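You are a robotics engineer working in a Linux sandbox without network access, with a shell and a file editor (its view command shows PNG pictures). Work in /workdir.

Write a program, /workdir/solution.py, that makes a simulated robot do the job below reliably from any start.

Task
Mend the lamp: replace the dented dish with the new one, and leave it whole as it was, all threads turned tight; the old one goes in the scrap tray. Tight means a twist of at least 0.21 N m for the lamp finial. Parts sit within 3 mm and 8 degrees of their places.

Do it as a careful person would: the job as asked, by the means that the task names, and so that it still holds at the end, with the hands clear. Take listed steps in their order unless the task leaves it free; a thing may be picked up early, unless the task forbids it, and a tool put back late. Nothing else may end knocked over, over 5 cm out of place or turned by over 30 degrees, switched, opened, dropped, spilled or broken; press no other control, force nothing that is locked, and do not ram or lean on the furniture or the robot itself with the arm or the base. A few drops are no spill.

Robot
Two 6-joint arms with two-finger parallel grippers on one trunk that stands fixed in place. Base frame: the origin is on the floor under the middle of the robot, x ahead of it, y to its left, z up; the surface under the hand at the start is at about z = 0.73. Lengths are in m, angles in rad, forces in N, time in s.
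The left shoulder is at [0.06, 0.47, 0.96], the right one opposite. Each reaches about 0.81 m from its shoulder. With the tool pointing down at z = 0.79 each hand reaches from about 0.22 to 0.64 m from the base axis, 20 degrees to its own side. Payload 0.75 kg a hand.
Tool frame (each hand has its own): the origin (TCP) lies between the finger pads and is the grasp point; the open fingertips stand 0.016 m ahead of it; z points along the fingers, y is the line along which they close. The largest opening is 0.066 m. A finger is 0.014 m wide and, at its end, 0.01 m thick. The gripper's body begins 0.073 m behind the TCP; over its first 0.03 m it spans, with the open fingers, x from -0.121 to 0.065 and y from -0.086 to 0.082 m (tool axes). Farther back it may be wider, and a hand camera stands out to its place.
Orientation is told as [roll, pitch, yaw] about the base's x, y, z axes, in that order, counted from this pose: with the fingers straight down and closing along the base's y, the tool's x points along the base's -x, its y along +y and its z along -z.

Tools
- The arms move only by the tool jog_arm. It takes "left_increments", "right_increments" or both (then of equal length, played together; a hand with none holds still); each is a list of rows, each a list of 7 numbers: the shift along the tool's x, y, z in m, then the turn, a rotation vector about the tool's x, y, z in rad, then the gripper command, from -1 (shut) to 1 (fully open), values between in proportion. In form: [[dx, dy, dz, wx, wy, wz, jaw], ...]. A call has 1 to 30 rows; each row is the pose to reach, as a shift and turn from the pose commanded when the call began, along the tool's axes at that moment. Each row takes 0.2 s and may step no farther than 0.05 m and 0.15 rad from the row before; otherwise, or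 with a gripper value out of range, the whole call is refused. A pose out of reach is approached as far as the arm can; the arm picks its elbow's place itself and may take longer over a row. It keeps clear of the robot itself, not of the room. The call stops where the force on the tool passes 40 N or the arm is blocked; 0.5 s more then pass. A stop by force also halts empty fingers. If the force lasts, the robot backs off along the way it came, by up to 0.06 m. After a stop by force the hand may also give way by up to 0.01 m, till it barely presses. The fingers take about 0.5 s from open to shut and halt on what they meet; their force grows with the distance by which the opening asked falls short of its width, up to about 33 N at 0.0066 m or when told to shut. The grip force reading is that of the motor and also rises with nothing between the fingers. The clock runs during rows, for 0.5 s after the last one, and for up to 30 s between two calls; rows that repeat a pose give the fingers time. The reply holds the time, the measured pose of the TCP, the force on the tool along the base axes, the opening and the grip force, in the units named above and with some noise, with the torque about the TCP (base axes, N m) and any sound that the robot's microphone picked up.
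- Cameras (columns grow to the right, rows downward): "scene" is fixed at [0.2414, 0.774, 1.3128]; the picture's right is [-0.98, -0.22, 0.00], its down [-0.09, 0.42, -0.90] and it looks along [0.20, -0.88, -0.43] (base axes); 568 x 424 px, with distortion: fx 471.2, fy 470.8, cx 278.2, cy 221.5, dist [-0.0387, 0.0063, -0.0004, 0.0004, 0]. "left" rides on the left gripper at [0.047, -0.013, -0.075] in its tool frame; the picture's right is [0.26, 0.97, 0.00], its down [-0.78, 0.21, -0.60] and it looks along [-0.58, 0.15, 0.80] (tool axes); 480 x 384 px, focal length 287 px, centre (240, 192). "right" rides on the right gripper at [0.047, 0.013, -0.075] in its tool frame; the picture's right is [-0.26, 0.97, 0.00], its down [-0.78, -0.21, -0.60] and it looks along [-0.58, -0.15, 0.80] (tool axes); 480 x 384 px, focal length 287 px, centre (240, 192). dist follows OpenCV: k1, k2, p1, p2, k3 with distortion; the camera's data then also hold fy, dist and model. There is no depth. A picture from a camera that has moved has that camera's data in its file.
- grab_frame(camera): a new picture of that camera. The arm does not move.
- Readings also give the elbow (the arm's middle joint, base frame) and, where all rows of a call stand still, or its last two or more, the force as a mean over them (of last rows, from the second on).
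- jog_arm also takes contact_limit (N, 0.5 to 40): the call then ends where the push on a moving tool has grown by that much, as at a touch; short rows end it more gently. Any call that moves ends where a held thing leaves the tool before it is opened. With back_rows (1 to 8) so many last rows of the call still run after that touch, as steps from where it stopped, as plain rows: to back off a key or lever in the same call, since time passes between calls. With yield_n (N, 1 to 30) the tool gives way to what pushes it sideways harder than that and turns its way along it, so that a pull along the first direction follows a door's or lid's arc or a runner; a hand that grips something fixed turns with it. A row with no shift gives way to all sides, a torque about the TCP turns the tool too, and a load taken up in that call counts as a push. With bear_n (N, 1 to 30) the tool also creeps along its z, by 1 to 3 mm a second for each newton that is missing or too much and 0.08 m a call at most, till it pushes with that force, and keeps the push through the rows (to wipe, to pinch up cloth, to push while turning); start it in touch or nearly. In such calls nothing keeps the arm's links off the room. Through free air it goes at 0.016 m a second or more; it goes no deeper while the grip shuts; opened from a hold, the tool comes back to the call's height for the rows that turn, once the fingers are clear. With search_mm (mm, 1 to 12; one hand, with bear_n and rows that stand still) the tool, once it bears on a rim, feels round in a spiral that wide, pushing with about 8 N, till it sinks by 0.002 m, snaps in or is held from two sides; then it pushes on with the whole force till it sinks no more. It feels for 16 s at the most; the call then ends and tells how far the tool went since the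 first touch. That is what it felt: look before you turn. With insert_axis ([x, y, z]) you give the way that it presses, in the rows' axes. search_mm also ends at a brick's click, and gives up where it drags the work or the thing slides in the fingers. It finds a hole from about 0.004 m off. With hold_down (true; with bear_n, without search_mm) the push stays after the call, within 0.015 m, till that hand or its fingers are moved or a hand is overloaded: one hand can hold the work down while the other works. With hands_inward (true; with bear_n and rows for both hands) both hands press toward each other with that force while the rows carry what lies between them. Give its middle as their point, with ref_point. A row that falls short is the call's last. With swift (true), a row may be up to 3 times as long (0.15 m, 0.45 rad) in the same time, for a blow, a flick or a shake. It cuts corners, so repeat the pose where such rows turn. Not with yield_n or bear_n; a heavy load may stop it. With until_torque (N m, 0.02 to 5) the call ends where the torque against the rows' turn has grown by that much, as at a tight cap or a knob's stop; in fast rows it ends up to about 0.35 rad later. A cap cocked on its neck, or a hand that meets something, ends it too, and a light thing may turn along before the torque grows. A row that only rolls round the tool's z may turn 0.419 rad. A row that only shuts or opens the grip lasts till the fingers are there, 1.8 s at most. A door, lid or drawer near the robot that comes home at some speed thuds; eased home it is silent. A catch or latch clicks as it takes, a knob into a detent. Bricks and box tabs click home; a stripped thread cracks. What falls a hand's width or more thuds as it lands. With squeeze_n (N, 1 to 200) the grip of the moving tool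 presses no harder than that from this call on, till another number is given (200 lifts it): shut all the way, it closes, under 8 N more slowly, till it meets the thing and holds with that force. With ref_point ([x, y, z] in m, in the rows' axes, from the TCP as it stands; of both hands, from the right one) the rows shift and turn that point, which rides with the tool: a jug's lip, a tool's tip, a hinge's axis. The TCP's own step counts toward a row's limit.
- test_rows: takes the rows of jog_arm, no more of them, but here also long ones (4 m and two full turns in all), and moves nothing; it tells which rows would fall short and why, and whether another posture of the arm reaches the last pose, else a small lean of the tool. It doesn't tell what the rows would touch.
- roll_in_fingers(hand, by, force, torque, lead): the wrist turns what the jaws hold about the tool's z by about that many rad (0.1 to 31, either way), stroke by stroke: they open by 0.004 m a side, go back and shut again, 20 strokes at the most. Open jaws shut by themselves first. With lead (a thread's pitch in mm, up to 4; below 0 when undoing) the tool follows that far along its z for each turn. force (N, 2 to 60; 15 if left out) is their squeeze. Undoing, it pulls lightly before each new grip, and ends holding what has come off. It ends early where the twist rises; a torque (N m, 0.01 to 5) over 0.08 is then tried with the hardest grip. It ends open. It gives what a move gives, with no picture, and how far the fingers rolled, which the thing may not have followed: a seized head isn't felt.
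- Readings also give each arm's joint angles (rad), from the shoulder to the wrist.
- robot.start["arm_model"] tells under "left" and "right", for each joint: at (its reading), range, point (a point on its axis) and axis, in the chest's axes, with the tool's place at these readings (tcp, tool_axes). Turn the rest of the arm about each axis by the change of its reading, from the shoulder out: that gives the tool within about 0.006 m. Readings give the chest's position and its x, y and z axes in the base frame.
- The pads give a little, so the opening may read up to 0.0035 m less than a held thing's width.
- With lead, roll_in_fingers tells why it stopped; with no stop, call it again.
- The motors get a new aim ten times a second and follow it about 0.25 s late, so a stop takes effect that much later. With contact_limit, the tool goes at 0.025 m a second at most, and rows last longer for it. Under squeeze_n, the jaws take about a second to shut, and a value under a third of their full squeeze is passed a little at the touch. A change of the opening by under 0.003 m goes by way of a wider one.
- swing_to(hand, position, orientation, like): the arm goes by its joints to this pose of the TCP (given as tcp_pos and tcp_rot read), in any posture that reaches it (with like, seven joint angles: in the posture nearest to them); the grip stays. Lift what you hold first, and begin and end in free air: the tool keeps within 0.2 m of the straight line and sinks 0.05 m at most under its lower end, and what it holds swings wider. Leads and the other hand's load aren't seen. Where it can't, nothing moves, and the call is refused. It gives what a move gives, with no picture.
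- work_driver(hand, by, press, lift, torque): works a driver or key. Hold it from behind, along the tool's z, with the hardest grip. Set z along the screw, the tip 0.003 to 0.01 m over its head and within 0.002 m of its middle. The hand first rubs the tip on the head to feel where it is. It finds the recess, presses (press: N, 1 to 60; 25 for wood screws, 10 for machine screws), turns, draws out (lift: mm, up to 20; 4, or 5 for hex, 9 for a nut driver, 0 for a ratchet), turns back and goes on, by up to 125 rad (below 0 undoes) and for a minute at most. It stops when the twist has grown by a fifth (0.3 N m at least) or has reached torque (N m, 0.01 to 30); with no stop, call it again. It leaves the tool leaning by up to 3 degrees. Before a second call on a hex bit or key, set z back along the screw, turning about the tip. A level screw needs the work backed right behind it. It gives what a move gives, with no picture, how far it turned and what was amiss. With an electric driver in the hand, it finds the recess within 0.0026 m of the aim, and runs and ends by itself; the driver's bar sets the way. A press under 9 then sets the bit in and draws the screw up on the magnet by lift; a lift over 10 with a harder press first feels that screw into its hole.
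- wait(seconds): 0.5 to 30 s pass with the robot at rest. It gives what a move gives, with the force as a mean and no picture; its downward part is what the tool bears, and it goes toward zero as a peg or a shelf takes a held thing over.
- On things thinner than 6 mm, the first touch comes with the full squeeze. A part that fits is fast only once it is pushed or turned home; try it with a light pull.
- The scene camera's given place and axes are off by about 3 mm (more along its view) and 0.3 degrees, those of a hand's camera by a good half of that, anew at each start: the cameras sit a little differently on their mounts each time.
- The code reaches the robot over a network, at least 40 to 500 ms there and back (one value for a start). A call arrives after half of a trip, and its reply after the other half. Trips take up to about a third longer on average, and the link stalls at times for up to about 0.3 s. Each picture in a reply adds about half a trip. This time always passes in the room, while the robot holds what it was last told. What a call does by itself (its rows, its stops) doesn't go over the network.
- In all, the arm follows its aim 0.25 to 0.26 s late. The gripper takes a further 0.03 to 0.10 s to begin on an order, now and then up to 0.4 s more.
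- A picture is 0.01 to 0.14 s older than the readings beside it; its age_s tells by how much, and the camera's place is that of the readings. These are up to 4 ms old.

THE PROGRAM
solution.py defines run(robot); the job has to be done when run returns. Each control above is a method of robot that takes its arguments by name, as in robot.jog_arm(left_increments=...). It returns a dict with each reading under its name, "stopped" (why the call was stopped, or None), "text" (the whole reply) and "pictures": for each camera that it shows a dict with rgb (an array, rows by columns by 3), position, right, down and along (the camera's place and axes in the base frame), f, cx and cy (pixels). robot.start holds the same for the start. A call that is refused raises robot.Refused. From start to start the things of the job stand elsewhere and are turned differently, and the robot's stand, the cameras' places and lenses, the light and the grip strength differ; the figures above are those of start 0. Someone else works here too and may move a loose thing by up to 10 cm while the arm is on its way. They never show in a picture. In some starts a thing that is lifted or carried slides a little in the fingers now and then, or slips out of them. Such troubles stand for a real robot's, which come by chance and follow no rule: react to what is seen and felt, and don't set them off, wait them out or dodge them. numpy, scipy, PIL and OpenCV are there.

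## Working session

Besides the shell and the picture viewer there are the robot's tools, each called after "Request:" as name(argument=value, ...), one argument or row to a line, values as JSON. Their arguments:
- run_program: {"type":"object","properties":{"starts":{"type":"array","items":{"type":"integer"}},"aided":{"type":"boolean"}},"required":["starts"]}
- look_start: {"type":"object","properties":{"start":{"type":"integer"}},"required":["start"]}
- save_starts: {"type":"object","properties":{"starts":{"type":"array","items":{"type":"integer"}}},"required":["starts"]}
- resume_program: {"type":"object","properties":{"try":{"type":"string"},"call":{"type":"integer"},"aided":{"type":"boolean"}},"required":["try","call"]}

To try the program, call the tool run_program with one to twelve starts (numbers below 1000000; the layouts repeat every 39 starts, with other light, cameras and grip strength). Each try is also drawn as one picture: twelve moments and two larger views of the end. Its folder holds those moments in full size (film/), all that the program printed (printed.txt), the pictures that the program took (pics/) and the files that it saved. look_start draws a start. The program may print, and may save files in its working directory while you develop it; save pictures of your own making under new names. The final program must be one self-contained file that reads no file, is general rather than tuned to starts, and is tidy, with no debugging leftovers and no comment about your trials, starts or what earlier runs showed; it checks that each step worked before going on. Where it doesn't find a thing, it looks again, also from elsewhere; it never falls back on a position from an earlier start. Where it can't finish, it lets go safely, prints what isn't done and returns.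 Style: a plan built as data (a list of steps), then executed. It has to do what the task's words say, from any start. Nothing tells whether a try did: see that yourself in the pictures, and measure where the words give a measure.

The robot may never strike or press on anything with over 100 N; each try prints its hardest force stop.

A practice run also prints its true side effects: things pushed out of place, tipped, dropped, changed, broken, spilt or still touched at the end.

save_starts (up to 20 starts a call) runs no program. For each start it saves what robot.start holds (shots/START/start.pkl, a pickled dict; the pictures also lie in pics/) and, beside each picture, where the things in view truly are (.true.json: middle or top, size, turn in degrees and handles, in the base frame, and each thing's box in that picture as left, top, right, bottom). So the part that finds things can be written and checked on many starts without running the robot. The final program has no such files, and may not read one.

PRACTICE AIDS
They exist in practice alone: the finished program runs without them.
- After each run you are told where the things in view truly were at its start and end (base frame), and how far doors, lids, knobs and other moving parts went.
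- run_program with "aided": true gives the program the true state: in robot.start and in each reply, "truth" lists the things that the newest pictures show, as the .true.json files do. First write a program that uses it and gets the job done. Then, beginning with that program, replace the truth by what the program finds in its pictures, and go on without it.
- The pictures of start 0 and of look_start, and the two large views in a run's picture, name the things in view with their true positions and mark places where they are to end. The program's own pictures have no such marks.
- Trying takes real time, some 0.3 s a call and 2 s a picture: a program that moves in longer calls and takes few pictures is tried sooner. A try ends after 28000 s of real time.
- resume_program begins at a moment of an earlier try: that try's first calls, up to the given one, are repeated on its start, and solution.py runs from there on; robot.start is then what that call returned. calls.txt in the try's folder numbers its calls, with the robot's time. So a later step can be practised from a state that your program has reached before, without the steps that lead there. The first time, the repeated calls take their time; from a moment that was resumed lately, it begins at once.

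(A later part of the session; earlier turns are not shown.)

```bash
cd /workdir; cat dev/src/e_job.py
```

```text
# ---------------------------------------------------------------- what is where

CELL = 0.005
GRID = np.stack(np.meshgrid(np.arange(0.1, 0.85, CELL), np.arange(-0.7, 0.6, CELL), [0.0], indexing='ij'), -1)[:, :, 0]
# Hand poses for an overview (x, y to the arm's own side, z, outward lean), and for waiting.
OVERVIEWS = [(0.25, 0.17, 1.17, -0.12), (0.35, 0.17, 1.17, 0.12), (0.3, 0.34, 1.15, 0.0), (0.43, 0.14, 1.1, 0.2)]
REST = (0.27, 0.42, 1.12, 0.0)
# Radius and height of the patch that a standing thing makes on the red board.
PATCH = {'lamp': (0.057, 0.005), 'tray': (0.08, 0.02), 'new dish': (0.052, 0.022), 'dented dish': (0.052, 0.022),
         'short stem': (0.018, 0.02), 'collar': (0.021, 0.015), 'finial': (0.017, 0.02)}
# What a fit needs in a search of the whole board: score, on_red and merit.
CONVINCING = {'lamp': (0.45, 0.0, 30), 'tray': (0.62, 0.45, 25), 'new dish': (0.45, 0.2, 25), 'dented dish': (0.4, 0.0, 25),
              'short stem': (0.5, -1, 22), 'collar': (0.5, -1, 22), 'finial': (0.5, -1, 22)}
SURE, FAIR = 0.45, 0.36     # the score of a fit near a known place that ends the search, and the least that will do
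# Scopes of such a fit: how far the thing may have shifted, how far the hand's aim may be off, and whether it may have turned.
SAME, NEAR, WIDE = (0.003, 0.012, False), (0.012, 0.035, False), (0.02, 0.035, True)
HEADINGS = np.arange(30) * TURN / 30
THREAD = 6 * TURN     # of the finial, from tight to free


def hand_pose(p, heading, lean):
    """Fingers down, leaning toward the heading, and closing across it."""
    return Pose(p, euler('ZY', [heading, np.pi - lean]))


def cheapest(choices, costs, what):
    if not np.isfinite(np.min(costs, initial=np.inf)):
        raise Trouble(f'there is no way to {what}')
    return choices[int(np.argmin(costs))]


def disc(radius):
    size = 2 * round(radius / CELL) + 1
    return cv2.getStructuringElement(cv2.MORPH_ELLIPSE, (size, size)).astype(np.float32)


def ring_sum(image, inner, outer):
    return cv2.filter2D(image, -1, disc(outer)) - (inner > 0) * cv2.filter2D(image, -1, disc(inner))


class Bench:
    """The two arms, and what their cameras have shown."""

    def __init__(self, robot):
        self.left, self.right = self.arms = Arm(robot, 'left'), Arm(robot, 'right')
        self.stack = ['foot', 'long stem', 'dented dish', 'short stem', 'collar', 'finial']
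        self.at = {}                                  # the lamp, the tray and the loose parts
        self.board = np.zeros(GRID.shape[:2], np.uint8)
        self.taken = np.zeros_like(self.board)        # where something unknown lies on the board
        self.astray = set()                           # parts that have had a fall, and may lie any way
        self.yaws = {}                                # how each part was turned on the lamp
        self.undone = 0.0                             # how far the finial is unscrewed

    def other(self, arm):
        return self.right if arm is self.left else self.left

    def model(self, name):
        if name != 'lamp':
            return model_of(name)
        return [(shape, self.level(part)) for part in self.stack for shape in SHAPES[part]]

    def level(self, part):
        return PARTS[part].seat + (part == 'finial') * np.clip(self.undone, 0, THREAD) / TURN * PITCH

    def seat(self, part):
        return self.at['lamp'] + self.level(part) * UP

    def home(self, part):
        """The thing that a part belongs to just now, and the part's own pose."""
        return ('lamp', self.seat(part)) if part in self.stack else (part, self.at[part])

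    def solids(self, ignore=None):
        """Rows of point and radius on all that stands on the board, the card behind it and the robot's deck."""
        across = np.arange(-0.6, 0.6, 0.04)
        clouds = [[[0.165, y, z] for y in across for z in (0.77, 0.82)]]
        clouds += [pose(cloud_of(self.model(name))) for name, pose in self.at.items() if name != ignore]
        if self.board.any():
            far_edge = GRID[self.board > 0][:, 0].max()
            clouds.append([[far_edge + 0.01 + 0.5 * z, y, BOARD + z] for y in across for z in np.arange(0, 0.3, 0.04)])
        return np.pad(np.vstack(clouds), ((0, 0), (0, 1)))

    def travel(self, arm, goal):
        other = np.pad(self.other(arm).body(), ((0, 0), (0, 1)), constant_values=0.045)
        arm.travel(goal, np.r_[self.solids(), other])

    def fit(self, picture, name, guess, shift, aim, any_way=False):
        """Fits a thing near the guess; with any_way, however it may be turned."""
        if any_way and name in self.astray:
            rough = self.fit_astray(picture, name, guess, lowest(name, guess), shift, aim)
            return best_of([rough, self.fit_astray(picture, name, rough.pose, lowest(name, guess), 0.003, 0.012)])
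        if fallen(guess):
            return self.fit_fallen(picture, name, [guess], shift, aim)
        return self.fit_standing(picture, name, guess, shift, aim, any_way)

    def fit_astray(self, picture, part, guess, ground, shift, aim):
        place = np.r_[middle(part, guess)[:2], ground]
        stands = self.fit_standing(picture, part, upright(place), shift, aim, True)
        lies = best_of(self.fit_fallen(picture, part, fallen_poses(part, place, tilt), shift, aim)
                       for tilt in PARTS[part].tilts)
        return lies if fallen(lies.pose) and lies.merit > 1.05 * stands.merit else stands

    def fit_fallen(self, picture, part, guesses, shift, aim):
        half = Pose(PARTS[part].height / 2 * UP)
        priors = [guess @ half for guess in guesses]
        spread = uncertainty(priors[0], picture.tool.p, shift, 0.12, 0.15, aim)
        fit = picture.search([(shape, -half.p[2]) for shape in SHAPES[part]], priors, spread, keep=8)
        return fit._replace(pose=fit.pose @ half.inv)

    def fit_standing(self, picture, name, guess, shift, aim, any_yaw):
        model = self.model(name)
        kinds = [type(shape) for shape, _ in model]
        period = SPOUTS if Bowl in kinds else TURN / 4 if Tray in kinds else 0.0
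        yaws = np.arange(6) * period / 6 if any_yaw and period else [0.0]
        spread = uncertainty(guess, picture.tool.p, shift, spin=0.08 if period else 0.002, aim=aim)
        priors = [upright(guess.p, guess.yaw + yaw) for yaw in yaws]
        fits = [picture.search(model, priors, spread, 4000 if len(priors) == 1 else 1500)]
        if fits[0].score > 0.3 and any(shape in SHAPES['dented dish'][1:] for shape, _ in model):
            for k in range(1, 5):
                pose = fits[0].pose @ upright([0, 0, 0], k * SPOUTS)
                fits.append(picture.refine(model, pose, upright(guess.p, pose.yaw), spread, ((4, 3, 2), (2, 2))))
        return best_of(fits)

    def level_hand(self, arm, picture, fit):
        """A thing stands upright, so what lean it seems to have is the hand's. Returns its true pose."""
        level = turn_onto(fit.pose.z, UP)
        arm.true_turn = level @ arm.true_turn
        picture.tool, picture.camera = (pose.turned(level, picture.tool.p) for pose in (picture.tool, picture.camera))
        return fit.pose.turned(level, picture.tool.p)

    def accept(self, arm, picture, name, fit):
        self.at[name] = fit.pose if fallen(fit.pose) else self.level_hand(arm, picture, fit)
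        arm.turns[name] = arm.true_turn

    def look(self, arm, name, picture=None, scopes=(NEAR, WIDE)):
        """Looks for a thing at its known place, in ever wider scopes, and notes exactly where it is."""
        picture, fits = picture or arm.picture(), []
        for shift, aim, any_way in scopes:
            fits.append(self.fit(picture, name, self.at[name], [shift, shift, min(shift, 0.006)], aim, any_way))
            if fits[-1].score > SURE and fits[-1].count >= 40:
                break
        else:
            fits = [fit for fit in fits if fit.score > FAIR and fit.merit > 40]
        if fits:
            self.accept(arm, picture, name, best_of(fits))
        return bool(fits)

    def look_again(self, arm, name, picture=None):
        return self.look(arm, name, picture, (SAME, NEAR, WIDE))

    def top_view(self, picture, height):
        """The picture laid on a level plane: where it shows red, and where it shows anything."""
        uv = picture.project(GRID + height * UP)
        return sample(picture.red, uv), picture.shows(uv).astype(np.float32)

    def board_view(self, picture):
        """Where the picture shows the bare board, and where it shows something that is not a known thing."""
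        for name, pose in self.at.items():
            picture.cover_thing(self.model(name), pose)
        red, seen = self.top_view(picture, BOARD)
        return [cv2.morphologyEx(np.uint8(kind * seen), cv2.MORPH_OPEN, np.uint8(disc(size)))
                for kind, size in ((red > 0.6, 0.01), (red < 0.25, 0.005))]

    def patches(self, picture, name):
        """How much each cell looks like the place of a large thing: not red, but with red all round."""
        radius, height = PATCH[name]
        red, seen = self.top_view(picture, BOARD + height)

        def share(image, inner, outer):
            return ring_sum(image * seen, inner, outer) / (ring_sum(seen, inner, outer) + 0.1 * disc(outer).sum())

        likely = share(1 - red, 0, 0.85 * radius) * share(red, 1.15 * radius, 1.15 * radius + 0.02)
        for other, pose in self.at.items():
            if other not in (name, 'tray') and name != 'tray':
                likely[norm((GRID - pose.p)[..., :2]) < PATCH[other][0]] = 0
        return likely

    def specks(self, picture, part):
        """How much each cell looks like the place of a small part: unlike all round it, and no darker.
        Other things are left out, unless the part would show in them."""
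        for name, pose in self.at.items():
            if name not in (part, 'tray') and not (part == 'collar' and 'dish' in name):
                picture.cover_thing(self.model(name), pose)
        uv = picture.project(GRID + (BOARD + PATCH[part][1]) * UP)
        colour, seen = sample(picture.colour, uv), picture.shows(uv).astype(np.float32)

        def mean(image, inner, outer):
            return ring_sum(image * seen[..., None], inner, outer) / (ring_sum(seen, inner, outer) + 0.001)[..., None]

        inside, around = mean(colour, 0, 0.01), mean(colour, 0.025, 0.04)
        mottle = np.sqrt(np.maximum(mean(colour ** 2, 0.025, 0.04) - around ** 2, 0).sum(2))
        likely = 0.2 * norm(inside - around) / (mottle + 0.4) * (inside[..., 1] > around[..., 1] - 0.2)
        likely *= ring_sum(seen, 0, 0.01) / disc(0.01).sum() * (ring_sum(seen, 0.025, 0.04) > 0.2 * disc(0.04).sum())
        return likely * cv2.dilate(self.board, np.uint8(disc(0.06)))

    def spot(self, picture, name):
        """Searches a whole picture for a thing on the board. Returns its fit, or None."""
        radius = PATCH[name][0]
        likely = self.patches(picture, name) if radius > 0.03 else self.specks(picture, name)
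        fits = []
        for _ in range(3):
            place = GRID.reshape(-1, 3)[likely.argmax()]
            if likely.max() < 0.2:
                break
            likely[norm(GRID - place) < max(radius, 0.035)] = 0
            fit = self.fit(picture, name, upright(place + BOARD * UP), [0.008, 0.008, 0.006], 0.035, any_way=True)
            if all(np.greater((fit.score, fit.on_red, fit.merit), CONVINCING[name])):
                fits.append(fit)
        return best_of(fits) if fits else None

    def overlook(self, arm, name):
        """A pose from which the hand's camera has the whole of a thing in view."""
        cloud = self.at[name](cloud_of(self.model(name)))
        place = (cloud.min(0) + cloud.max(0)) / 2
        aim = arm.mount((0.18 + 0.9 * norm(cloud - place).max()) * unit(np.array([0, -0.28, 1])))
        hands = [hand_pose([0, 0, 0], heading, lean) for lean in (0.0, 0.2, 0.4) for heading in HEADINGS]
        poses = [hand + (place - hand(aim)) for hand in hands]
        costs = arm.strain(poses, self.solids()) + 3 * (1 + np.array([hand.z[2] for hand in hands]))
        others = self.solids(name)[:, :3]
        for k in np.flatnonzero(np.isfinite(costs)):
            sight_line = np.linspace(place, poses[k](arm.mount.p), 10)[2:]
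            costs[k] += 100 * max(0.04 - norm(sight_line[:, None] - others).min(), 0)
        return cheapest(poses, costs, f'look at the {name}')

    def go_to(self, arm, view):
        x, y, z, lean = view
        goal = arm.within_reach(hand_pose([x, np.sign(arm.shoulder[1]) * y, z], 0.0, lean))
        if norm(goal.p - arm.tool.p) > 0.02:
            self.travel(arm, goal)

    def call(self, arm):
        """Makes room for this arm."""
        self.go_to(self.other(arm), REST)
        return arm

    def nearest(self, place):
        """The arm nearer to a place; the right one in doubt, as it has more room for parts."""
        left, right = (norm(place - arm.shoulder) for arm in self.arms)
        return self.left if left < right - 0.025 else self.right

    def sight(self, arm, name):
        """Searches a new picture for a thing, and notes where it is."""
        picture = arm.picture()
        fit = self.spot(picture, name)
        if fit:
            self.accept(arm, picture, name, fit)
        return bool(fit)

    def inspect(self, arm, part):
        """Takes a close look at a part that may lie any way. If it is not there, its place is unknown."""
        try:
            self.travel(self.call(arm), self.overlook(arm, part))
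            if self.look(arm, part, scopes=[WIDE]):
                return True
        except Trouble as trouble:
            print(f'Could not inspect the {part}: {trouble}')
        del self.at[part]
        return False

    def find(self, arm, name):
        """Searches for a thing that is not where it was, from one viewpoint after another."""
        for seeker, view in [(arm, None), *product((arm, self.other(arm)), OVERVIEWS)]:
            if view:
                self.go_to(self.call(seeker), view)
            if self.sight(seeker, name):
                if name not in self.astray or self.inspect(self.nearest(self.at[name].p), name):
                    self.call(arm)
                    return
        raise Trouble(f'the {name} is nowhere to be seen')

    def calibrate(self, arm, picture):
        """Finds the camera's true place on the hand from the fingers in its picture."""
        fit = picture.search([(Fingers(), 0.0)], [picture.tool], np.eye(6) * 0.002 ** 2)
        if fit.score > SURE:
            arm.mount = fit.pose.inv @ picture.camera
            picture.camera = picture.tool @ arm.mount

    def survey(self):
        """Finds the lamp, the new dish, the tray and the free parts of the board."""
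        merits = {'lamp': 0, 'tray': 0, 'new dish': 0}
        for arm in self.arms:
            arm.move(arm.tool + max(1.1 - arm.tool.p[2], 0.005) * UP)
        for arm in sorted(self.arms, key=lambda arm: abs(arm.tool.p[1])):
            if abs(arm.tool.p[1]) < 0.17:
                self.go_to(arm, OVERVIEWS[0])
        pictures = []
        for view in OVERVIEWS:
            if len(pictures) >= 4 and all(merits.values()):
                break
            for arm in self.arms:
                self.go_to(arm, view)
                picture = arm.picture(covered=False)
                pictures.append(picture)
                self.calibrate(arm, picture)
                picture.cover_fingers(OPEN)
                for name in merits:
                    fit = self.spot(picture, name)
                    if fit and fit.merit > merits[name]:
                        merits[name] = fit.merit
                        self.accept(arm, picture, name, fit)
                    elif fit:
                        self.level_hand(arm, picture, fit)
        if not all(merits.values()):
            raise Trouble('not found: ' + ', '.join(name for name in merits if not merits[name]))
        bare, other = np.max([self.board_view(picture) for picture in pictures], axis=0)
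        _, patches, sizes, _ = cv2.connectedComponentsWithStats(bare)
        bare *= sizes[patches, cv2.CC_STAT_AREA] * CELL ** 2 > 0.01
        cv2.fillConvexPoly(self.board, cv2.convexHull(cv2.findNonZero(bare)), 1)
        self.taken = other * (1 - bare)
```

```bash
cd /workdir; cat dev/src/f_handle.py
```

```text
# ---------------------------------------------------------------- taking and placing a part

LEANS = np.arange(0, 0.95, 0.1)
LOW_LEANS = (-0.52, 0.85)           # how far the hand can lean back and forward just over the board
RIGHTS_ITSELF = 0.55                # a part let go with up to this tilt rocks upright
LIGHT, CARRY, FIRM = 10, 20, 60     # squeeze, N


def grip_of(part, base):
    by_hub = 'dish' in part and base.z[2] > 0
    return PARTS[part].fallen_grip if fallen(base) and not by_hub else PARTS[part].grip


def grip_pose(part, base, heading, lean):
    """The hand's pose when it holds a part that is at base, with the fingertips clear of what it lies on."""
    level, ahead, _, _ = grip_of(part, base)
    pose = hand_pose(base((level + 0.005 * np.sin(lean) * (not fallen(base))) * UP), heading, lean)
    if fallen(base):
        room = pose.p[2] - lowest(part, base) - 0.0015 - 0.007 * abs(np.sin(lean))
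        ahead = max(ahead, 0.016 - room / np.cos(lean))
    return pose + -ahead * pose.z


def beyond_leans(lean):
    return lean - np.clip(lean, *LOW_LEANS)


class Handler(Bench):
    """An end of a part's way is given as (thing that it lies on or in, the part's pose there)."""

    def headroom(self, part, thing):
        """How far a part has to rise to be clear of its place."""
        return ROD_TIP + 0.008 - self.level(part) if thing == 'lamp' else 0.03

    def stand_off(self, arm, part, thing, grip):
        """The pose behind a grip from which the hand looks, and to which it draws back."""
        height = PARTS[part].height
        top = max(height, ROD_TIP - self.level(part)) if thing == 'lamp' else height + 0.04 * (thing == 'tray')
        return arm.within_reach(grip + (PARTS[part].grip.level + PARTS[part].grip.ahead - top - 0.045) * grip.z)

    def grip_costs(self, arm, part, end, lean, headings=HEADINGS):
        thing, base = end
        solids, grips = self.solids(thing), [grip_pose(part, base, heading, lean) for heading in headings]
        costs = sum(arm.strain([grip + rise * UP for grip in grips], solids, 0.015, grip_of(part, base).opening)
                    for rise in (0, self.headroom(part, thing)))
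        for k in np.flatnonzero(np.isfinite(costs)):
            costs[k] += 0.3 * arm.strain([self.stand_off(arm, part, thing, grips[k])], solids)[0]
        return costs

    def way_costs(self, arm, part, ends, leans):
        """A part keeps its lean in the fingers, so the arm and lean have to suit all ends of its way."""
        return [2 * lean + sum(self.grip_costs(arm, part, end, lean).min() for end in ends) for lean in leans]

    def best_way(self, part, ends, arms, leans=LEANS):
        costs = np.ravel([self.way_costs(arm, part, ends, leans) for arm in arms])
        return cheapest([(arm, lean) for arm in arms for lean in leans], costs, f'carry the {part}')

    def carrier(self, part, end, arms, leans):
        """The arm that takes the part to this end. If none can, the part is first put within reach."""
        try:
            arm = self.best_way(part, [self.home(part), end], arms, leans)[0]
        except Trouble:
            arm = self.best_way(part, [end], arms, leans)[0]
            giver = self.call(self.best_way(part, [self.home(part)], self.arms)[0])
            self.take(giver, part)
            self.park(giver, arm, lambda bases: min(self.way_costs(arm, part, [(part, bases[0]), end], leans)))
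        return self.call(arm)

    def visit(self, arm, thing, viewpoint):
        """Goes to look at a thing, until it is where the viewpoint was chosen for."""
        arm.recall(thing)
        for _ in range(5):
            before = self.at[thing].p
            self.travel(arm, viewpoint())
            if not self.look(arm, thing):
                self.find(arm, thing)
            elif norm(self.at[thing].p - before) < 0.012:
                return
        raise Trouble(f'the {thing} could not be made out')

    def centre(self, arm, part, heading, lean):
        """With the open fingers round a part, looks once more and sets them exactly."""
        thing, before = self.home(part)
        if not self.look_again(arm, thing) or norm(self.home(part)[1].p - before.p) > 0.012:
            raise Trouble(f'the {part} is not between the fingers')
        arm.settle(grip_pose(part, self.home(part)[1], heading, lean),
                   (0.0005, 0.001, 0.002) if thing == 'lamp' and part == 'finial' else (0.001, 0.001, 0.0015))

    def reach_for(self, arm, part, choose):
        """Brings the open fingers round a part; choose() gives the heading and lean for its present place."""
        thing, way = self.home(part)[0], []

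        def viewpoint():
            way[:] = choose()
            return self.stand_off(arm, part, thing, grip_pose(part, self.home(part)[1], *way))

        self.visit(arm, thing, viewpoint)
        base = self.home(part)[1]
        if grip_of(part, base).opening < OPEN:
            arm.open(grip_of(part, base).opening)
        arm.move(grip_pose(part, base, *way))
        self.centre(arm, part, *way)

    def grasp(self, arm, part, squeeze):
        arm.shut(squeeze)
        return arm.holds(grip_of(part, self.home(part)[1]))

    def lift(self, arm, part):
        """Raises the gripped part clear of its place, and makes sure that it came along."""
        thing, base = self.home(part)
        held, centred = arm.tool.inv @ base, np.array([1, 0, 1])
        arm.load, arm.load_pose = part, Pose(held.p * centred, turn_onto(held.z, unit(held.z * centred)) @ held.R)
        if thing == 'lamp':
            self.yaws.setdefault(self.stack.pop(), base.yaw)
        else:
            del self.at[part]
        arm.move(arm.tool + (self.headroom(part, thing) + 0.012) * UP, pace=0.3)
        self.check_hold(arm)

    def pick(self, arm, part, choose):
        self.reach_for(arm, part, choose)
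        if not self.grasp(arm, part, CARRY):
            raise Trouble(f'the fingers did not shut on the {part}')
        self.lift(arm, part)

    def take(self, arm, part, ends=(), leans=LEANS, turn=None):
        """Picks a part up with a lean that suits these ends too; a dish at this turn from a spout."""
        def choose():
            if fallen(self.home(part)[1]) and part != 'dented dish':
                raise Trouble(f'the {part} does not stand upright')
            lean = self.best_way(part, [self.home(part), *ends], [arm], leans)[1]
            headings = HEADINGS if turn is None else self.at[part].yaw + turn + SPOUTS * np.arange(5)
            return cheapest(headings, self.grip_costs(arm, part, self.home(part), lean, headings), f'take the {part}'), lean

        self.pick(arm, part, choose)

    def check_hold(self, arm):
        """Finds how the part sits in the fingers. Returns the picture, with the hand and the part covered."""
        part = arm.load
        if arm.read('width') < 0.01:
            raise Dropped(f'the {part} slipped out of the fingers')
        picture = arm.picture(covered=False)
        if 'dish' in part:
            picture.cover_fingers(arm.read('width'))
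        axes = np.kron(np.eye(2), arm.tool.R)
        same, slid = (picture.search(model_of(part), [arm.tool @ arm.load_pose], axes @ np.diag(spread) ** 2 @ axes.T)
                      for spread in ([0.0015, 0.0007, 0.0015, 0.015, 0.02, 0.02], [0.005, 0.0007, 0.005, 0.015, 0.18, 0.06]))
        fit = slid if slid.score > same.score + 0.06 else same
        if fit.score < 0.3:
            raise Trouble(f'the {part} cannot be made out in the fingers')
        arm.load_pose = arm.tool.inv @ fit.pose
        arm.cover_hand(picture)
        return picture

    def holding(self, arm, base):
        """The hand's pose that has the held part at base."""
        return base @ arm.load_pose.inv

    def bases_at(self, arm, place):
        """The poses, one for each yaw, in which the held part can be let go at a place: as near to upright as
        the hand can lean, or else lying."""
        axis = arm.load_pose.z
        lean = np.arctan2(-axis[0], -axis[2])
        tilt = beyond_leans(lean)
        if abs(tilt) > RIGHTS_ITSELF:
            tilt = np.sign(lean) * PARTS[arm.load].tilts[0]
            tilt += beyond_leans(lean - tilt)
        base = resting(arm.load, rot(tilt * arm.load_pose.R[1]))
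        return [upright(place, yaw) @ base for yaw in HEADINGS[::2]]

    def put_costs(self, arm, bases, ignore=None):
        solids = self.solids(ignore)
        return sum(arm.strain([self.holding(arm, base + rise * UP) for base in bases], solids) for rise in (0, 0.08))

    def height_over(self, arm, base):
        return lowest(arm.load, arm.tool @ arm.load_pose) - lowest(arm.load, base)

    def let_go(self, arm, thing):
        """Opens the fingers and draws them back from the part."""
        part, arm.load = arm.load, None
        arm.open(PARTS[part].grip.opening)
        arm.move(self.stand_off(arm, part, thing, arm.tool))
        if PARTS[part].grip.opening < OPEN:
            arm.open()

    def lower(self, arm, base):
        """Lowers the held part until it rests, which has to be at about the height of base."""
        for _ in range(2):
            arm.press_down(3, max(self.height_over(arm, base), 0) + 0.014)
            if self.height_over(arm, base) < 0.004:
                break
        if abs(self.height_over(arm, base)) > 0.01:
            raise Trouble(f'the {arm.load} ends {self.height_over(arm, base):.3f} m above its place')

    def set_down(self, arm, base):
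        """Puts the held part on what is below it, at about base."""
        part = arm.load
        arm.settle(self.holding(arm, base + 0.014 * UP), 0.003)
        self.lower(arm, base)
        self.at[part] = Pose(arm.tool(arm.load_pose.p), base.R)
        self.let_go(arm, part)
        if not (self.inspect(arm, part) if fallen(base) else self.look_again(arm, part)):
            self.at.pop(part, None)
            raise Trouble(f'the {part} is not where it was put')

    def room(self, part):
        """For each cell of the board, how much of it would stay free round the part."""
        return cv2.distanceTransform(self.board * (1 - self.taken), cv2.DIST_L2, 5) * CELL - PATCH[part][0]

    def free_places(self, part, arms):
        """Places on the board for a part, within reach of these arms, the best first."""
        def short_of(space, least, ample):
            return np.where(space < least, np.inf, 25 * np.maximum(ample - space, 0))

        costs = short_of(self.room(part), 0.015, 0.05) + 2 * norm((GRID - self.at['lamp'].p)[..., :2])
        for name, pose in self.at.items():
            away = np.linalg.norm((GRID - pose.p)[..., :2], 6 if name == 'tray' else 2, -1) - PATCH[name][0] - PATCH[part][0]
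            costs += short_of(away, 0.025, 0.06 if name == 'tray' else 0.1 if name == 'lamp' else 0.08)
        if 'dish' not in part:
            for _, hand_over in islice(self.free_places('new dish', self.arms), 1):
                costs += 30 * np.maximum(0.15 - norm((GRID - hand_over)[..., :2]), 0)
        for arm in arms:
            costs += short_of(0.68 - norm((GRID - arm.shoulder)[..., :2]), 0, 0.12)
        while np.isfinite(costs.min()):
            cost, place = costs.min(), GRID.reshape(-1, 3)[costs.argmin()]
            costs[norm(GRID - place) < 0.025] = np.inf
            yield cost, place + self.at['lamp'].p[2] * UP

    def park(self, arm, taker=None, onward=lambda bases: 0):
        """Puts the held part on a free place of the board. onward tells what the poses there cost its next taker."""
        part = arm.load
        for _ in range(5):
            choices, costs = [], []
            for cost, place in self.free_places(part, {arm, taker or arm}):
                if cost > min(costs, default=np.inf):
                    break
                bases = self.bases_at(arm, place)
                choices += [(place, base) for base in bases]
                costs += list(cost + self.put_costs(arm, bases) + onward(bases))
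            place, base = cheapest(choices, costs, f'put the {part} down')
            self.travel(arm, self.holding(arm, base + 0.08 * UP))
            bare, other = self.board_view(self.check_hold(arm))
            away = norm((GRID - place)[..., :2])
            self.taken = np.where(away < 0.12, np.maximum(self.taken, other) * (1 - bare), self.taken)
            if self.room(part).flat[away.argmin()] >= 0.015:
                return self.set_down(arm, base)
        raise Trouble(f'there is no room for the {part}')

    def turnovers(self, arm, part, base, leans=np.linspace(*LOW_LEANS, 9)):
        """The headings and leans for taking a fallen part, and their costs. These count the tilt with which
        the part would be put down again: little enough to right itself, or else no more than lying."""
        headings = HEADINGS[::2] if abs(base.z[2]) > 0.97 else bearing(base.z) + np.array([0, np.pi])
        tilts = np.arctan2(norm(base.z[:2]) * np.cos(headings - bearing(base.z)), base.z[2])
        costs = []
        for lean in leans:
            left = np.abs(beyond_leans(wrap(tilts + lean)))
            price = np.where(left < RIGHTS_ITSELF, 30 * np.maximum(left - 0.35, 0), 12 + 30 * np.maximum(left - 1.75, 0))
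            costs += list(price + self.grip_costs(arm, part, (part, base), lean, headings))
        return [(heading, lean) for lean in leans for heading in headings], costs

    def stand_up(self, part):
        """Takes a fallen part with the hand leaning one way, and puts it down with the hand leaning the other way.
        A part that is upside down first comes onto its side."""
        def onward(bases):
            if bases[0].z[2] > np.cos(RIGHTS_ITSELF + 0.01):
                return 0
            return np.array([min(self.turnovers(arm, part, base, LOW_LEANS)[1]) for base in bases]) - 5

        for _ in range(4):
            if not fallen(self.at[part]):
                return
            if 'dish' in part and self.at[part].z[2] < 0:
                break
            costs = [min(self.turnovers(arm, part, self.at[part])[1]) for arm in self.arms]
            arm = self.call(cheapest(self.arms, costs, f'get at the {part}'))
            self.pick(arm, part, lambda: cheapest(*self.turnovers(arm, part, self.at[part]), f'get at the {part}'))
            self.park(arm, onward=onward)
        if fallen(self.at[part]):
            raise Trouble(f'the {part} cannot be stood up')

    def rod_view(self, arm, pose):
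        """The pose, shifted level so that the camera sees the rod between the picture's edge and the fingers."""
        to_rod = self.at['lamp'].p + (ROD_TIP - 0.06) * UP - pose(arm.mount.p)
        sight, ahead = pose.R @ [-0.16, 0, 1], np.cross(pose.R[:, 1], UP)
        return arm.within_reach(pose + ahead * ((to_rod - sight * to_rod[2] / sight[2]) @ ahead))

    def over_rod(self, arm, gap, yaw):
        return self.holding(arm, upright(self.at['lamp'].p + (ROD_TIP + gap) * UP, yaw))

    def off_tip(self, arm):
        """Where the held part's bottom is, from the rod's tip."""
        return arm.tool(arm.load_pose.p) - self.at['lamp'].p - ROD_TIP * UP

    def sight_rod(self, arm):
        """Finds the held part and the lamp in one picture. A dish hides the lamp."""
        picture = self.check_hold(arm)
        if 'dish' not in arm.load and not self.look_again(arm, 'lamp', picture):
            raise Trouble('the lamp is not under the hand')

    def onto_rod(self, arm, yaws):
        """Brings the held part over the rod's tip, with the first of these yaws that suits the arm, and gets
        the rod into its bore. The hand first stands a little aside, where its camera sees the rod."""
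        part = arm.load
        arm.recall('lamp')
        costs = arm.strain([self.over_rod(arm, 0.004, yaw) for yaw in yaws], self.solids('lamp'))
        yaw = cheapest(yaws, costs + 0.2 * np.arange(len(yaws)), f'bring the {part} over the rod')
        for _ in range(3):
            above = self.over_rod(arm, 0.028, yaw)
            self.travel(arm, arm.within_reach(above) if 'dish' in part else self.rod_view(arm, above))
            self.sight_rod(arm)
            arm.move(self.over_rod(arm, 0.014, yaw))
            arm.settle(self.over_rod(arm, 0.005, yaw), (0.001, 0.001, 0.002))
            arm.press_down(3, 0.01)
            if self.off_tip(arm)[2] > -0.005:
                arm.press_down(3, 0.008, search_mm=5)
            if self.off_tip(arm)[2] < -0.005:
                return yaw
            arm.move(arm.tool + 0.02 * UP)
        raise Trouble(f'the {part} does not go onto the rod')

    def onto_thread(self, arm, yaw):
        """Sets the held finial on the rod's tip, where it sinks in only if it is well centred.
        The hand looks while it bears on the tip, and tries again beside each miss."""
        arm.recall('lamp')
        self.travel(arm, self.rod_view(arm, self.over_rod(arm, 0.028, yaw)))
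        self.sight_rod(arm)
        goal = self.over_rod(arm, 0.004, yaw)
        for _ in range(8):
            arm.move(goal + 0.008 * UP)
            arm.settle(goal, (0.0007, 0.0007, 0.002))
            arm.press_down(3, 0.022)
            self.sight_rod(arm)
            miss = self.off_tip(arm)
            if norm(miss[:2]) + max(miss[2], -0.0005) < 0.0012:
                return
            goal += miss * [-1, -1, 0] + max(miss[2] - 0.002, 0) * -UP
            arm.move(arm.tool + 0.01 * UP)
        raise Trouble('the finial does not take on its thread')

    def check_top(self, arm, part):
        """Sets the stack by whether a new picture shows the lamp with this part on top or without it.
        Tells whether the lamp could be made out."""
        picture, before, fits = arm.picture(), self.stack, []
        below = [name for name in self.stack if name != part]
        for self.stack in (below, below + [part]):
            fits.append(self.fit(picture, 'lamp', self.at['lamp'], [0.006, 0.006, 0.004], 0.025, 'dish' in part))
        seated = bool(fits[1].merit > fits[0].merit)
        self.stack = below + [part] * seated if fits[seated].score > FAIR else before
        if fits[seated].score > SURE:
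            self.accept(arm, picture, 'lamp', fits[seated])
        return fits[seated].score > FAIR

    def free_hand(self, arm):
        """Takes the hand out of where a step broke off: straight up with a part, backward without."""
        if arm.load and arm.read('width') > 0.01:
            rise = BOARD + ROD_TIP + 0.03 - lowest(arm.load, arm.tool @ arm.load_pose)
            arm.move(arm.tool + np.clip(rise, 0.01, 0.12) * UP, pace=0.3)
            return
        arm.load = None
        arm.open(min(OPEN, arm.read('width') + 0.026))
        if arm.tool.p[2] < BOARD + 0.29:
            arm.move(arm.tool + -0.075 * arm.tool.z)
        arm.open()

    def review_top(self, part):
        """Goes to see whether this part is on top of the lamp."""
        arm = self.call(self.nearest(self.at['lamp'].p))
        arm.recall('lamp')
        for _ in range(3):
            seat = self.seat(part)
            lean = self.best_way(part, [('lamp', seat)], [arm])[1]
            heading = cheapest(HEADINGS, self.grip_costs(arm, part, ('lamp', seat), lean), 'look at the lamp')
            self.travel(arm, self.stand_off(arm, part, 'lamp', grip_pose(part, seat, heading, lean)))
            if self.check_top(arm, part):
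                return
            self.find(arm, 'lamp')
        raise Trouble('the lamp cannot be made out')

    def missing(self):
        return [part for part in PARTS if part not in self.stack and part not in self.at]

    def empty_hands(self):
        for arm in self.arms:
            self.free_hand(arm)
        for arm in self.arms:
            if arm.load:
                self.park(arm)

    def recover(self):
        """After a failed step: leaves the hands empty and clear, and every part at a known place. A part that
        went astray may have slid back onto the lamp, and its top one may have fallen off."""
        self.empty_hands()
        if not self.board.any():
            return
        top = PARTS[self.stack[-1]]
        nexts = [part for part in self.missing() if abs(PARTS[part].seat - top.seat - top.height) < MM]
        if nexts or top.grip:
            self.review_top((nexts or self.stack)[-1])
        for part in self.missing():
            self.astray.add(part)
            self.find(self.nearest(self.at['lamp'].p), part)
        for part in sorted(self.astray & set(self.at)):
            if part != 'dented dish' or self.at[part].z[2] > 0 and not self.in_tray(part):
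                self.stand_up(part)

    def in_tray(self, part):
        return part in self.at and all(np.abs(self.at['tray'].inv(middle(part, self.at[part]))) < [0.025, 0.025, 0.04])
```

```bash
cd /workdir; cat dev/src/g_steps.py
```

```text
# ---------------------------------------------------------------- the steps of the job

# Twist as read, N m: where the finial meets its seat, and where it is nearly as tight as asked.
SNUG, STIFF = 0.12, 0.19
NUDGE = 0.08          # a step in tightening


class Job(Handler):
    def __init__(self, robot):
        super().__init__(robot)
        self.spouts = 0.0       # which way the dented dish pointed
        self.lean = 0.0         # of the hand that turns the finial

    def turner(self):
        return self.call(self.nearest(self.at['lamp'].p))

    @property
    def sweep(self):
        """Half of a stroke. An upright hand rolls; a leaning one has to swing round the lamp."""
        return 0.8 if self.lean else 2.75

    def outward(self, arm):
        return arm.heading_to(self.at['lamp'].p)

    def swung(self, arm):
        """How far the hand is turned from the middle of a stroke."""
        return wrap(bearing(arm.tool.R[:, 1]) - TURN / 4 - self.outward(arm))

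    def choose_lean(self, arm, least=0.0, spare=0.022):
        """The hand leans no more than it takes to have some stretch to spare all through a stroke."""
        base = self.at['lamp'] + (ROD_TIP + 0.006) * UP
        for self.lean in [lean for lean in (0.0, *np.arange(0.12, 0.8, 0.04)) if lean >= least]:
            headings = self.outward(arm) + self.sweep * np.array([-1, 0, 1])
            if all(arm.reaches(grip_pose('finial', base, heading, self.lean), spare) for heading in headings):
                return self.lean
        raise Trouble('the finial is out of reach')

    def swing(self, arm, by, **options):
        """Turns the hand about the lamp's axis, anticlockwise from above. Returns why it stopped."""
        if not self.lean:
            return arm.roll(-by, **options)
        start, axis = arm.tool, self.at['lamp'].p
        angles = np.linspace(0, by, int(abs(by) / 0.08) + 2)[1:]
        return arm.follow([arm.solve(start.turned(rot(angle * UP), axis))[0] for angle in angles], **options)

    def stroke(self, arm, by, **options):
        """Swings with the finial in the fingers, and counts how far it went. Returns why it stopped."""
        before = self.swung(arm)
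        stopped = self.swing(arm, by, **options)
        self.undone += self.swung(arm) - before
        return stopped

    def round_finial(self, arm):
        self.reach_for(arm, 'finial', lambda: (self.outward(arm), self.choose_lean(arm)))

    def regrip(self, arm, start, squeeze):
        """Swings the open fingers toward this start of a stroke and grips the finial there.
        Returns how far the foot has turned since the last look."""
        self.choose_lean(arm, self.lean, 0.012)
        yaw, start = self.at['lamp'].yaw, np.clip(start, -self.sweep, self.sweep)
        self.swing(arm, start - self.swung(arm))
        for _ in range(3):
            self.centre(arm, 'finial', self.outward(arm) + start, self.lean)
            if self.grasp(arm, 'finial', squeeze):
                spun = wrap(self.at['lamp'].yaw - yaw, SPOUTS)
                self.undone -= spun * bool(self.undone)
                return spun
            arm.open()
        raise Trouble('the fingers get no hold on the finial')

    def unscrew(self, arm):
        """Unscrews the finial, stroke by stroke, and lifts it off with a grip too light to lift the lamp."""
        self.round_finial(arm)
        for press in (8, 12, 16) * (not self.undone):
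            self.regrip(arm, -np.pi, FIRM)
            arm.press_down(press, 0.01)
            self.swing(arm, 1.2, **arm.pressing(press))
            self.undone = 1.2 * (arm.twist() > -STIFF)
            arm.open()
            if self.undone:
                break
        if not self.undone:
            raise Trouble('the finial does not come loose')
        last = THREAD - 1.2 * self.sweep      # the last stroke spans the thread's end, past which the finial is loose
        while self.undone < last - 0.2 * self.sweep:
            self.regrip(arm, -np.pi, CARRY)
            self.stroke(arm, min(2 * self.sweep, last - self.undone), **arm.pressing(3))
            arm.open()
        self.regrip(arm, -np.pi, LIGHT)
        self.stroke(arm, 2 * self.sweep)
        self.lift(arm, 'finial')
        if not arm.holds(PARTS['finial'].grip):
            arm.load = None
            raise Trouble('the finial is still on its thread')
        arm.shut(CARRY)

    def set_aside(self, part):
        """Takes the top part off the lamp and stands it on the board."""
        if part in self.stack:
            arm = self.turner()
            self.unscrew(arm) if part == 'finial' else self.take(arm, part)
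            self.park(arm)

    def scrap(self, part):
        """Takes the top part off the lamp and lays it in the tray."""
        if part in self.stack:
            self.spouts = self.at['lamp'].yaw
        arm = self.carrier(part, ('tray', self.at['tray']), self.arms, LEANS)
        self.visit(arm, 'tray', lambda: self.overlook(arm, 'tray'))
        if self.in_tray(part):
            return
        self.take(arm, part, [('tray', self.at['tray'])])
        arm.recall('tray')
        bases = self.bases_at(arm, self.at['tray'].p + 0.004 * UP)
        base = cheapest(bases, self.put_costs(arm, bases, 'tray'), 'reach the tray')
        self.travel(arm, self.holding(arm, base + 0.08 * UP))
        self.check_hold(arm)
        self.set_down(arm, base)
        self.visit(arm, 'tray', lambda: self.overlook(arm, 'tray'))
        if not self.look(arm, part) or not self.in_tray(part):
            raise Trouble(f'the {part} does not lie in the tray')

    def fetch_dish(self, arm, part):
        """Takes the dish so that its spouts can point as the old ones did. The dish will hide the lamp,
        so the hand first looks at the rod from where it will hold the dish."""
        way = []

        def viewpoint():
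            costs = [2 * lean + self.grip_costs(arm, part, ('lamp', self.seat(part)), lean, self.spouts + HEADINGS)
                     + np.tile(self.grip_costs(arm, part, self.home(part), lean, self.at[part].yaw + HEADINGS)
                               .reshape(5, -1).min(0), 5) for lean in LEANS]
            way[:] = cheapest([(self.spouts + turn, lean) for lean in LEANS for turn in HEADINGS], np.ravel(costs),
                              f'bring the {part} to the lamp')
            return self.rod_view(arm, grip_pose(part, self.at['lamp'] + (ROD_TIP + 0.04) * UP, *way))

        self.visit(arm, 'lamp', viewpoint)
        arm.move(self.rod_view(arm, grip_pose(part, self.at['lamp'] + (ROD_TIP + 0.004) * UP, *way)))
        self.look_again(arm, 'lamp')
        self.take(arm, part, leans=way[1:], turn=way[0] - self.spouts)

    def points_right(self):
        return abs(wrap(self.at['lamp'].yaw - self.spouts, SPOUTS)) < 0.12

    def fit_on(self, part):
        """Takes a part from the board and slides it down the rod."""
        dish = 'dish' in part
        if part in self.stack and (not dish or self.points_right()):
            return
        self.set_aside(part)
        end = 'lamp', self.seat(part)
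        arm = self.carrier(part, end, self.arms, LEANS[:6])
        self.fetch_dish(arm, part) if dish else self.take(arm, part, [end])
        turns = np.array(sorted(wrap(HEADINGS), key=abs))
        yaw = self.onto_rod(arm, self.spouts + turns[np.abs(wrap(turns, SPOUTS)) < 0.01] if dish else self.yaws.get(part, 0.0) + turns)
        arm.move(arm.tool + min(0.006 - self.height_over(arm, self.seat(part)), 0) * UP, pace=0.3)
        self.lower(arm, self.seat(part))
        if dish:
            self.at['lamp'] = upright(self.at['lamp'].p, yaw)
        self.let_go(arm, 'lamp')
        self.check_top(arm, part)
        if part not in self.stack or dish and not self.points_right():
            raise Trouble(f'the {part} does not sit in its place')

    def turn_down(self, arm):
        """One stroke of screwing the finial on. Tells whether it came to its seat."""
        stopped = self.stroke(arm, -self.sweep - self.swung(arm), until_torque=SNUG, **arm.pressing(3))
        return self.undone < TURN and (stopped or arm.twist() > 1.3 * SNUG)

    def start_thread(self, arm):
        """Takes the finial from the board, and gives it its first stroke on the rod before letting go."""
        arm.recall('lamp')
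        leans = [self.choose_lean(arm)]
        self.take(self.carrier('finial', ('lamp', self.seat('finial')), [arm], leans), 'finial', leans=leans)
        self.onto_thread(arm, (arm.tool @ arm.load_pose).yaw - self.swung(arm) + self.sweep)
        if abs(arm.lean - self.lean) > 0.07:
            raise Trouble('the finial has slid in the fingers')
        self.undone = THREAD
        self.turn_down(arm)
        self.sight_rod(arm)
        if norm(self.off_tip(arm)[:2]) > 0.002:
            raise Trouble('the finial has left its thread')
        self.stack.append('finial')
        arm.load = None
        arm.open()

    def screw_on(self):
        """Sets the finial on the rod and turns it down until it is snug."""
        arm = self.turner()
        self.round_finial(arm) if 'finial' in self.stack else self.start_thread(arm)
        while self.undone > -2 * TURN:
            self.regrip(arm, np.pi, CARRY)
            snug = self.turn_down(arm)
            arm.open()
            if snug:
                self.undone = 0.0
                arm.move(self.stand_off(arm, 'finial', 'lamp', arm.tool))
                return
        raise Trouble('the finial turns without coming to its seat')

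    def tighten(self):
        """Turns the finial on in small steps, pressing so that the foot stays, until it has gone so far
        against a stiff twist that the pads slip, which they do at well over the twist asked."""
        arm = self.turner()
        self.round_finial(arm)
        self.regrip(arm, 4 * NUDGE, FIRM)
        gone, press = 0.0, 8
        for _ in range(16):
            axis, stiff = arm.tool.inv @ self.at['lamp'], []
            arm.press_down(press, 0.01)
            while len(stiff) < 9 and sum(stiff) < 6:
                arm.nudge(-NUDGE, axis, **arm.pressing(press))
                stiff.append(arm.twist() > STIFF)
            arm.open()
            spun = abs(self.regrip(arm, 4 * NUDGE, FIRM))
            gone = gone * any(stiff) + NUDGE * sum(stiff) - spun
            press = min(press + 4 * (spun > 0.15), 16)
            if gone > 0.7:
                arm.open()
                arm.move(self.stand_off(arm, 'finial', 'lamp', arm.tool))
                return
        raise Trouble('the finial does not get tight')

    def stand_back(self):
        """Takes the hands away, one of them to where it sees the whole lamp."""
        arm = self.turner()
        self.visit(arm, 'lamp', lambda: self.overlook(arm, 'lamp'))

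    def withdraw(self):
        for arm in self.arms:
            self.go_to(arm, REST)


PLAN = [
    ('find the lamp, the new dish and the tray', Job.survey),
    ('unscrew the finial', Job.set_aside, 'finial'),
    ('take off the collar', Job.set_aside, 'collar'),
    ('take off the short stem', Job.set_aside, 'short stem'),
    ('lay the dented dish in the tray', Job.scrap, 'dented dish'),
    ('put on the new dish', Job.fit_on, 'new dish'),
    ('put on the short stem', Job.fit_on, 'short stem'),
    ('put on the collar', Job.fit_on, 'collar'),
    ('screw on the finial', Job.screw_on),
    ('tighten the finial', Job.tighten),
    ('take the hands away and look the lamp over', Job.stand_back),
]
TRIES = 7


def attempt(robot, name, *actions):
    """Runs the actions in turn. Tells whether they all worked."""
    try:
        for action in actions:
            action()
    except (Trouble, robot.Refused) as trouble:
        print(f'Could not {name}: {trouble}')
        return False
    return True


def run(robot):
    job = Job(robot)
    for number, (name, step, *arguments) in enumerate(PLAN):
        action = partial(step, job, *arguments)
        if not any(attempt(robot, name, *[job.recover] * bool(k), action) for k in range(TRIES)):
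            attempt(robot, 'let go', job.empty_hands, job.withdraw)
            print('Not done: ' + '; '.join(name for name, *_ in PLAN[number:]))
            return
    print('The lamp is mended.')
```

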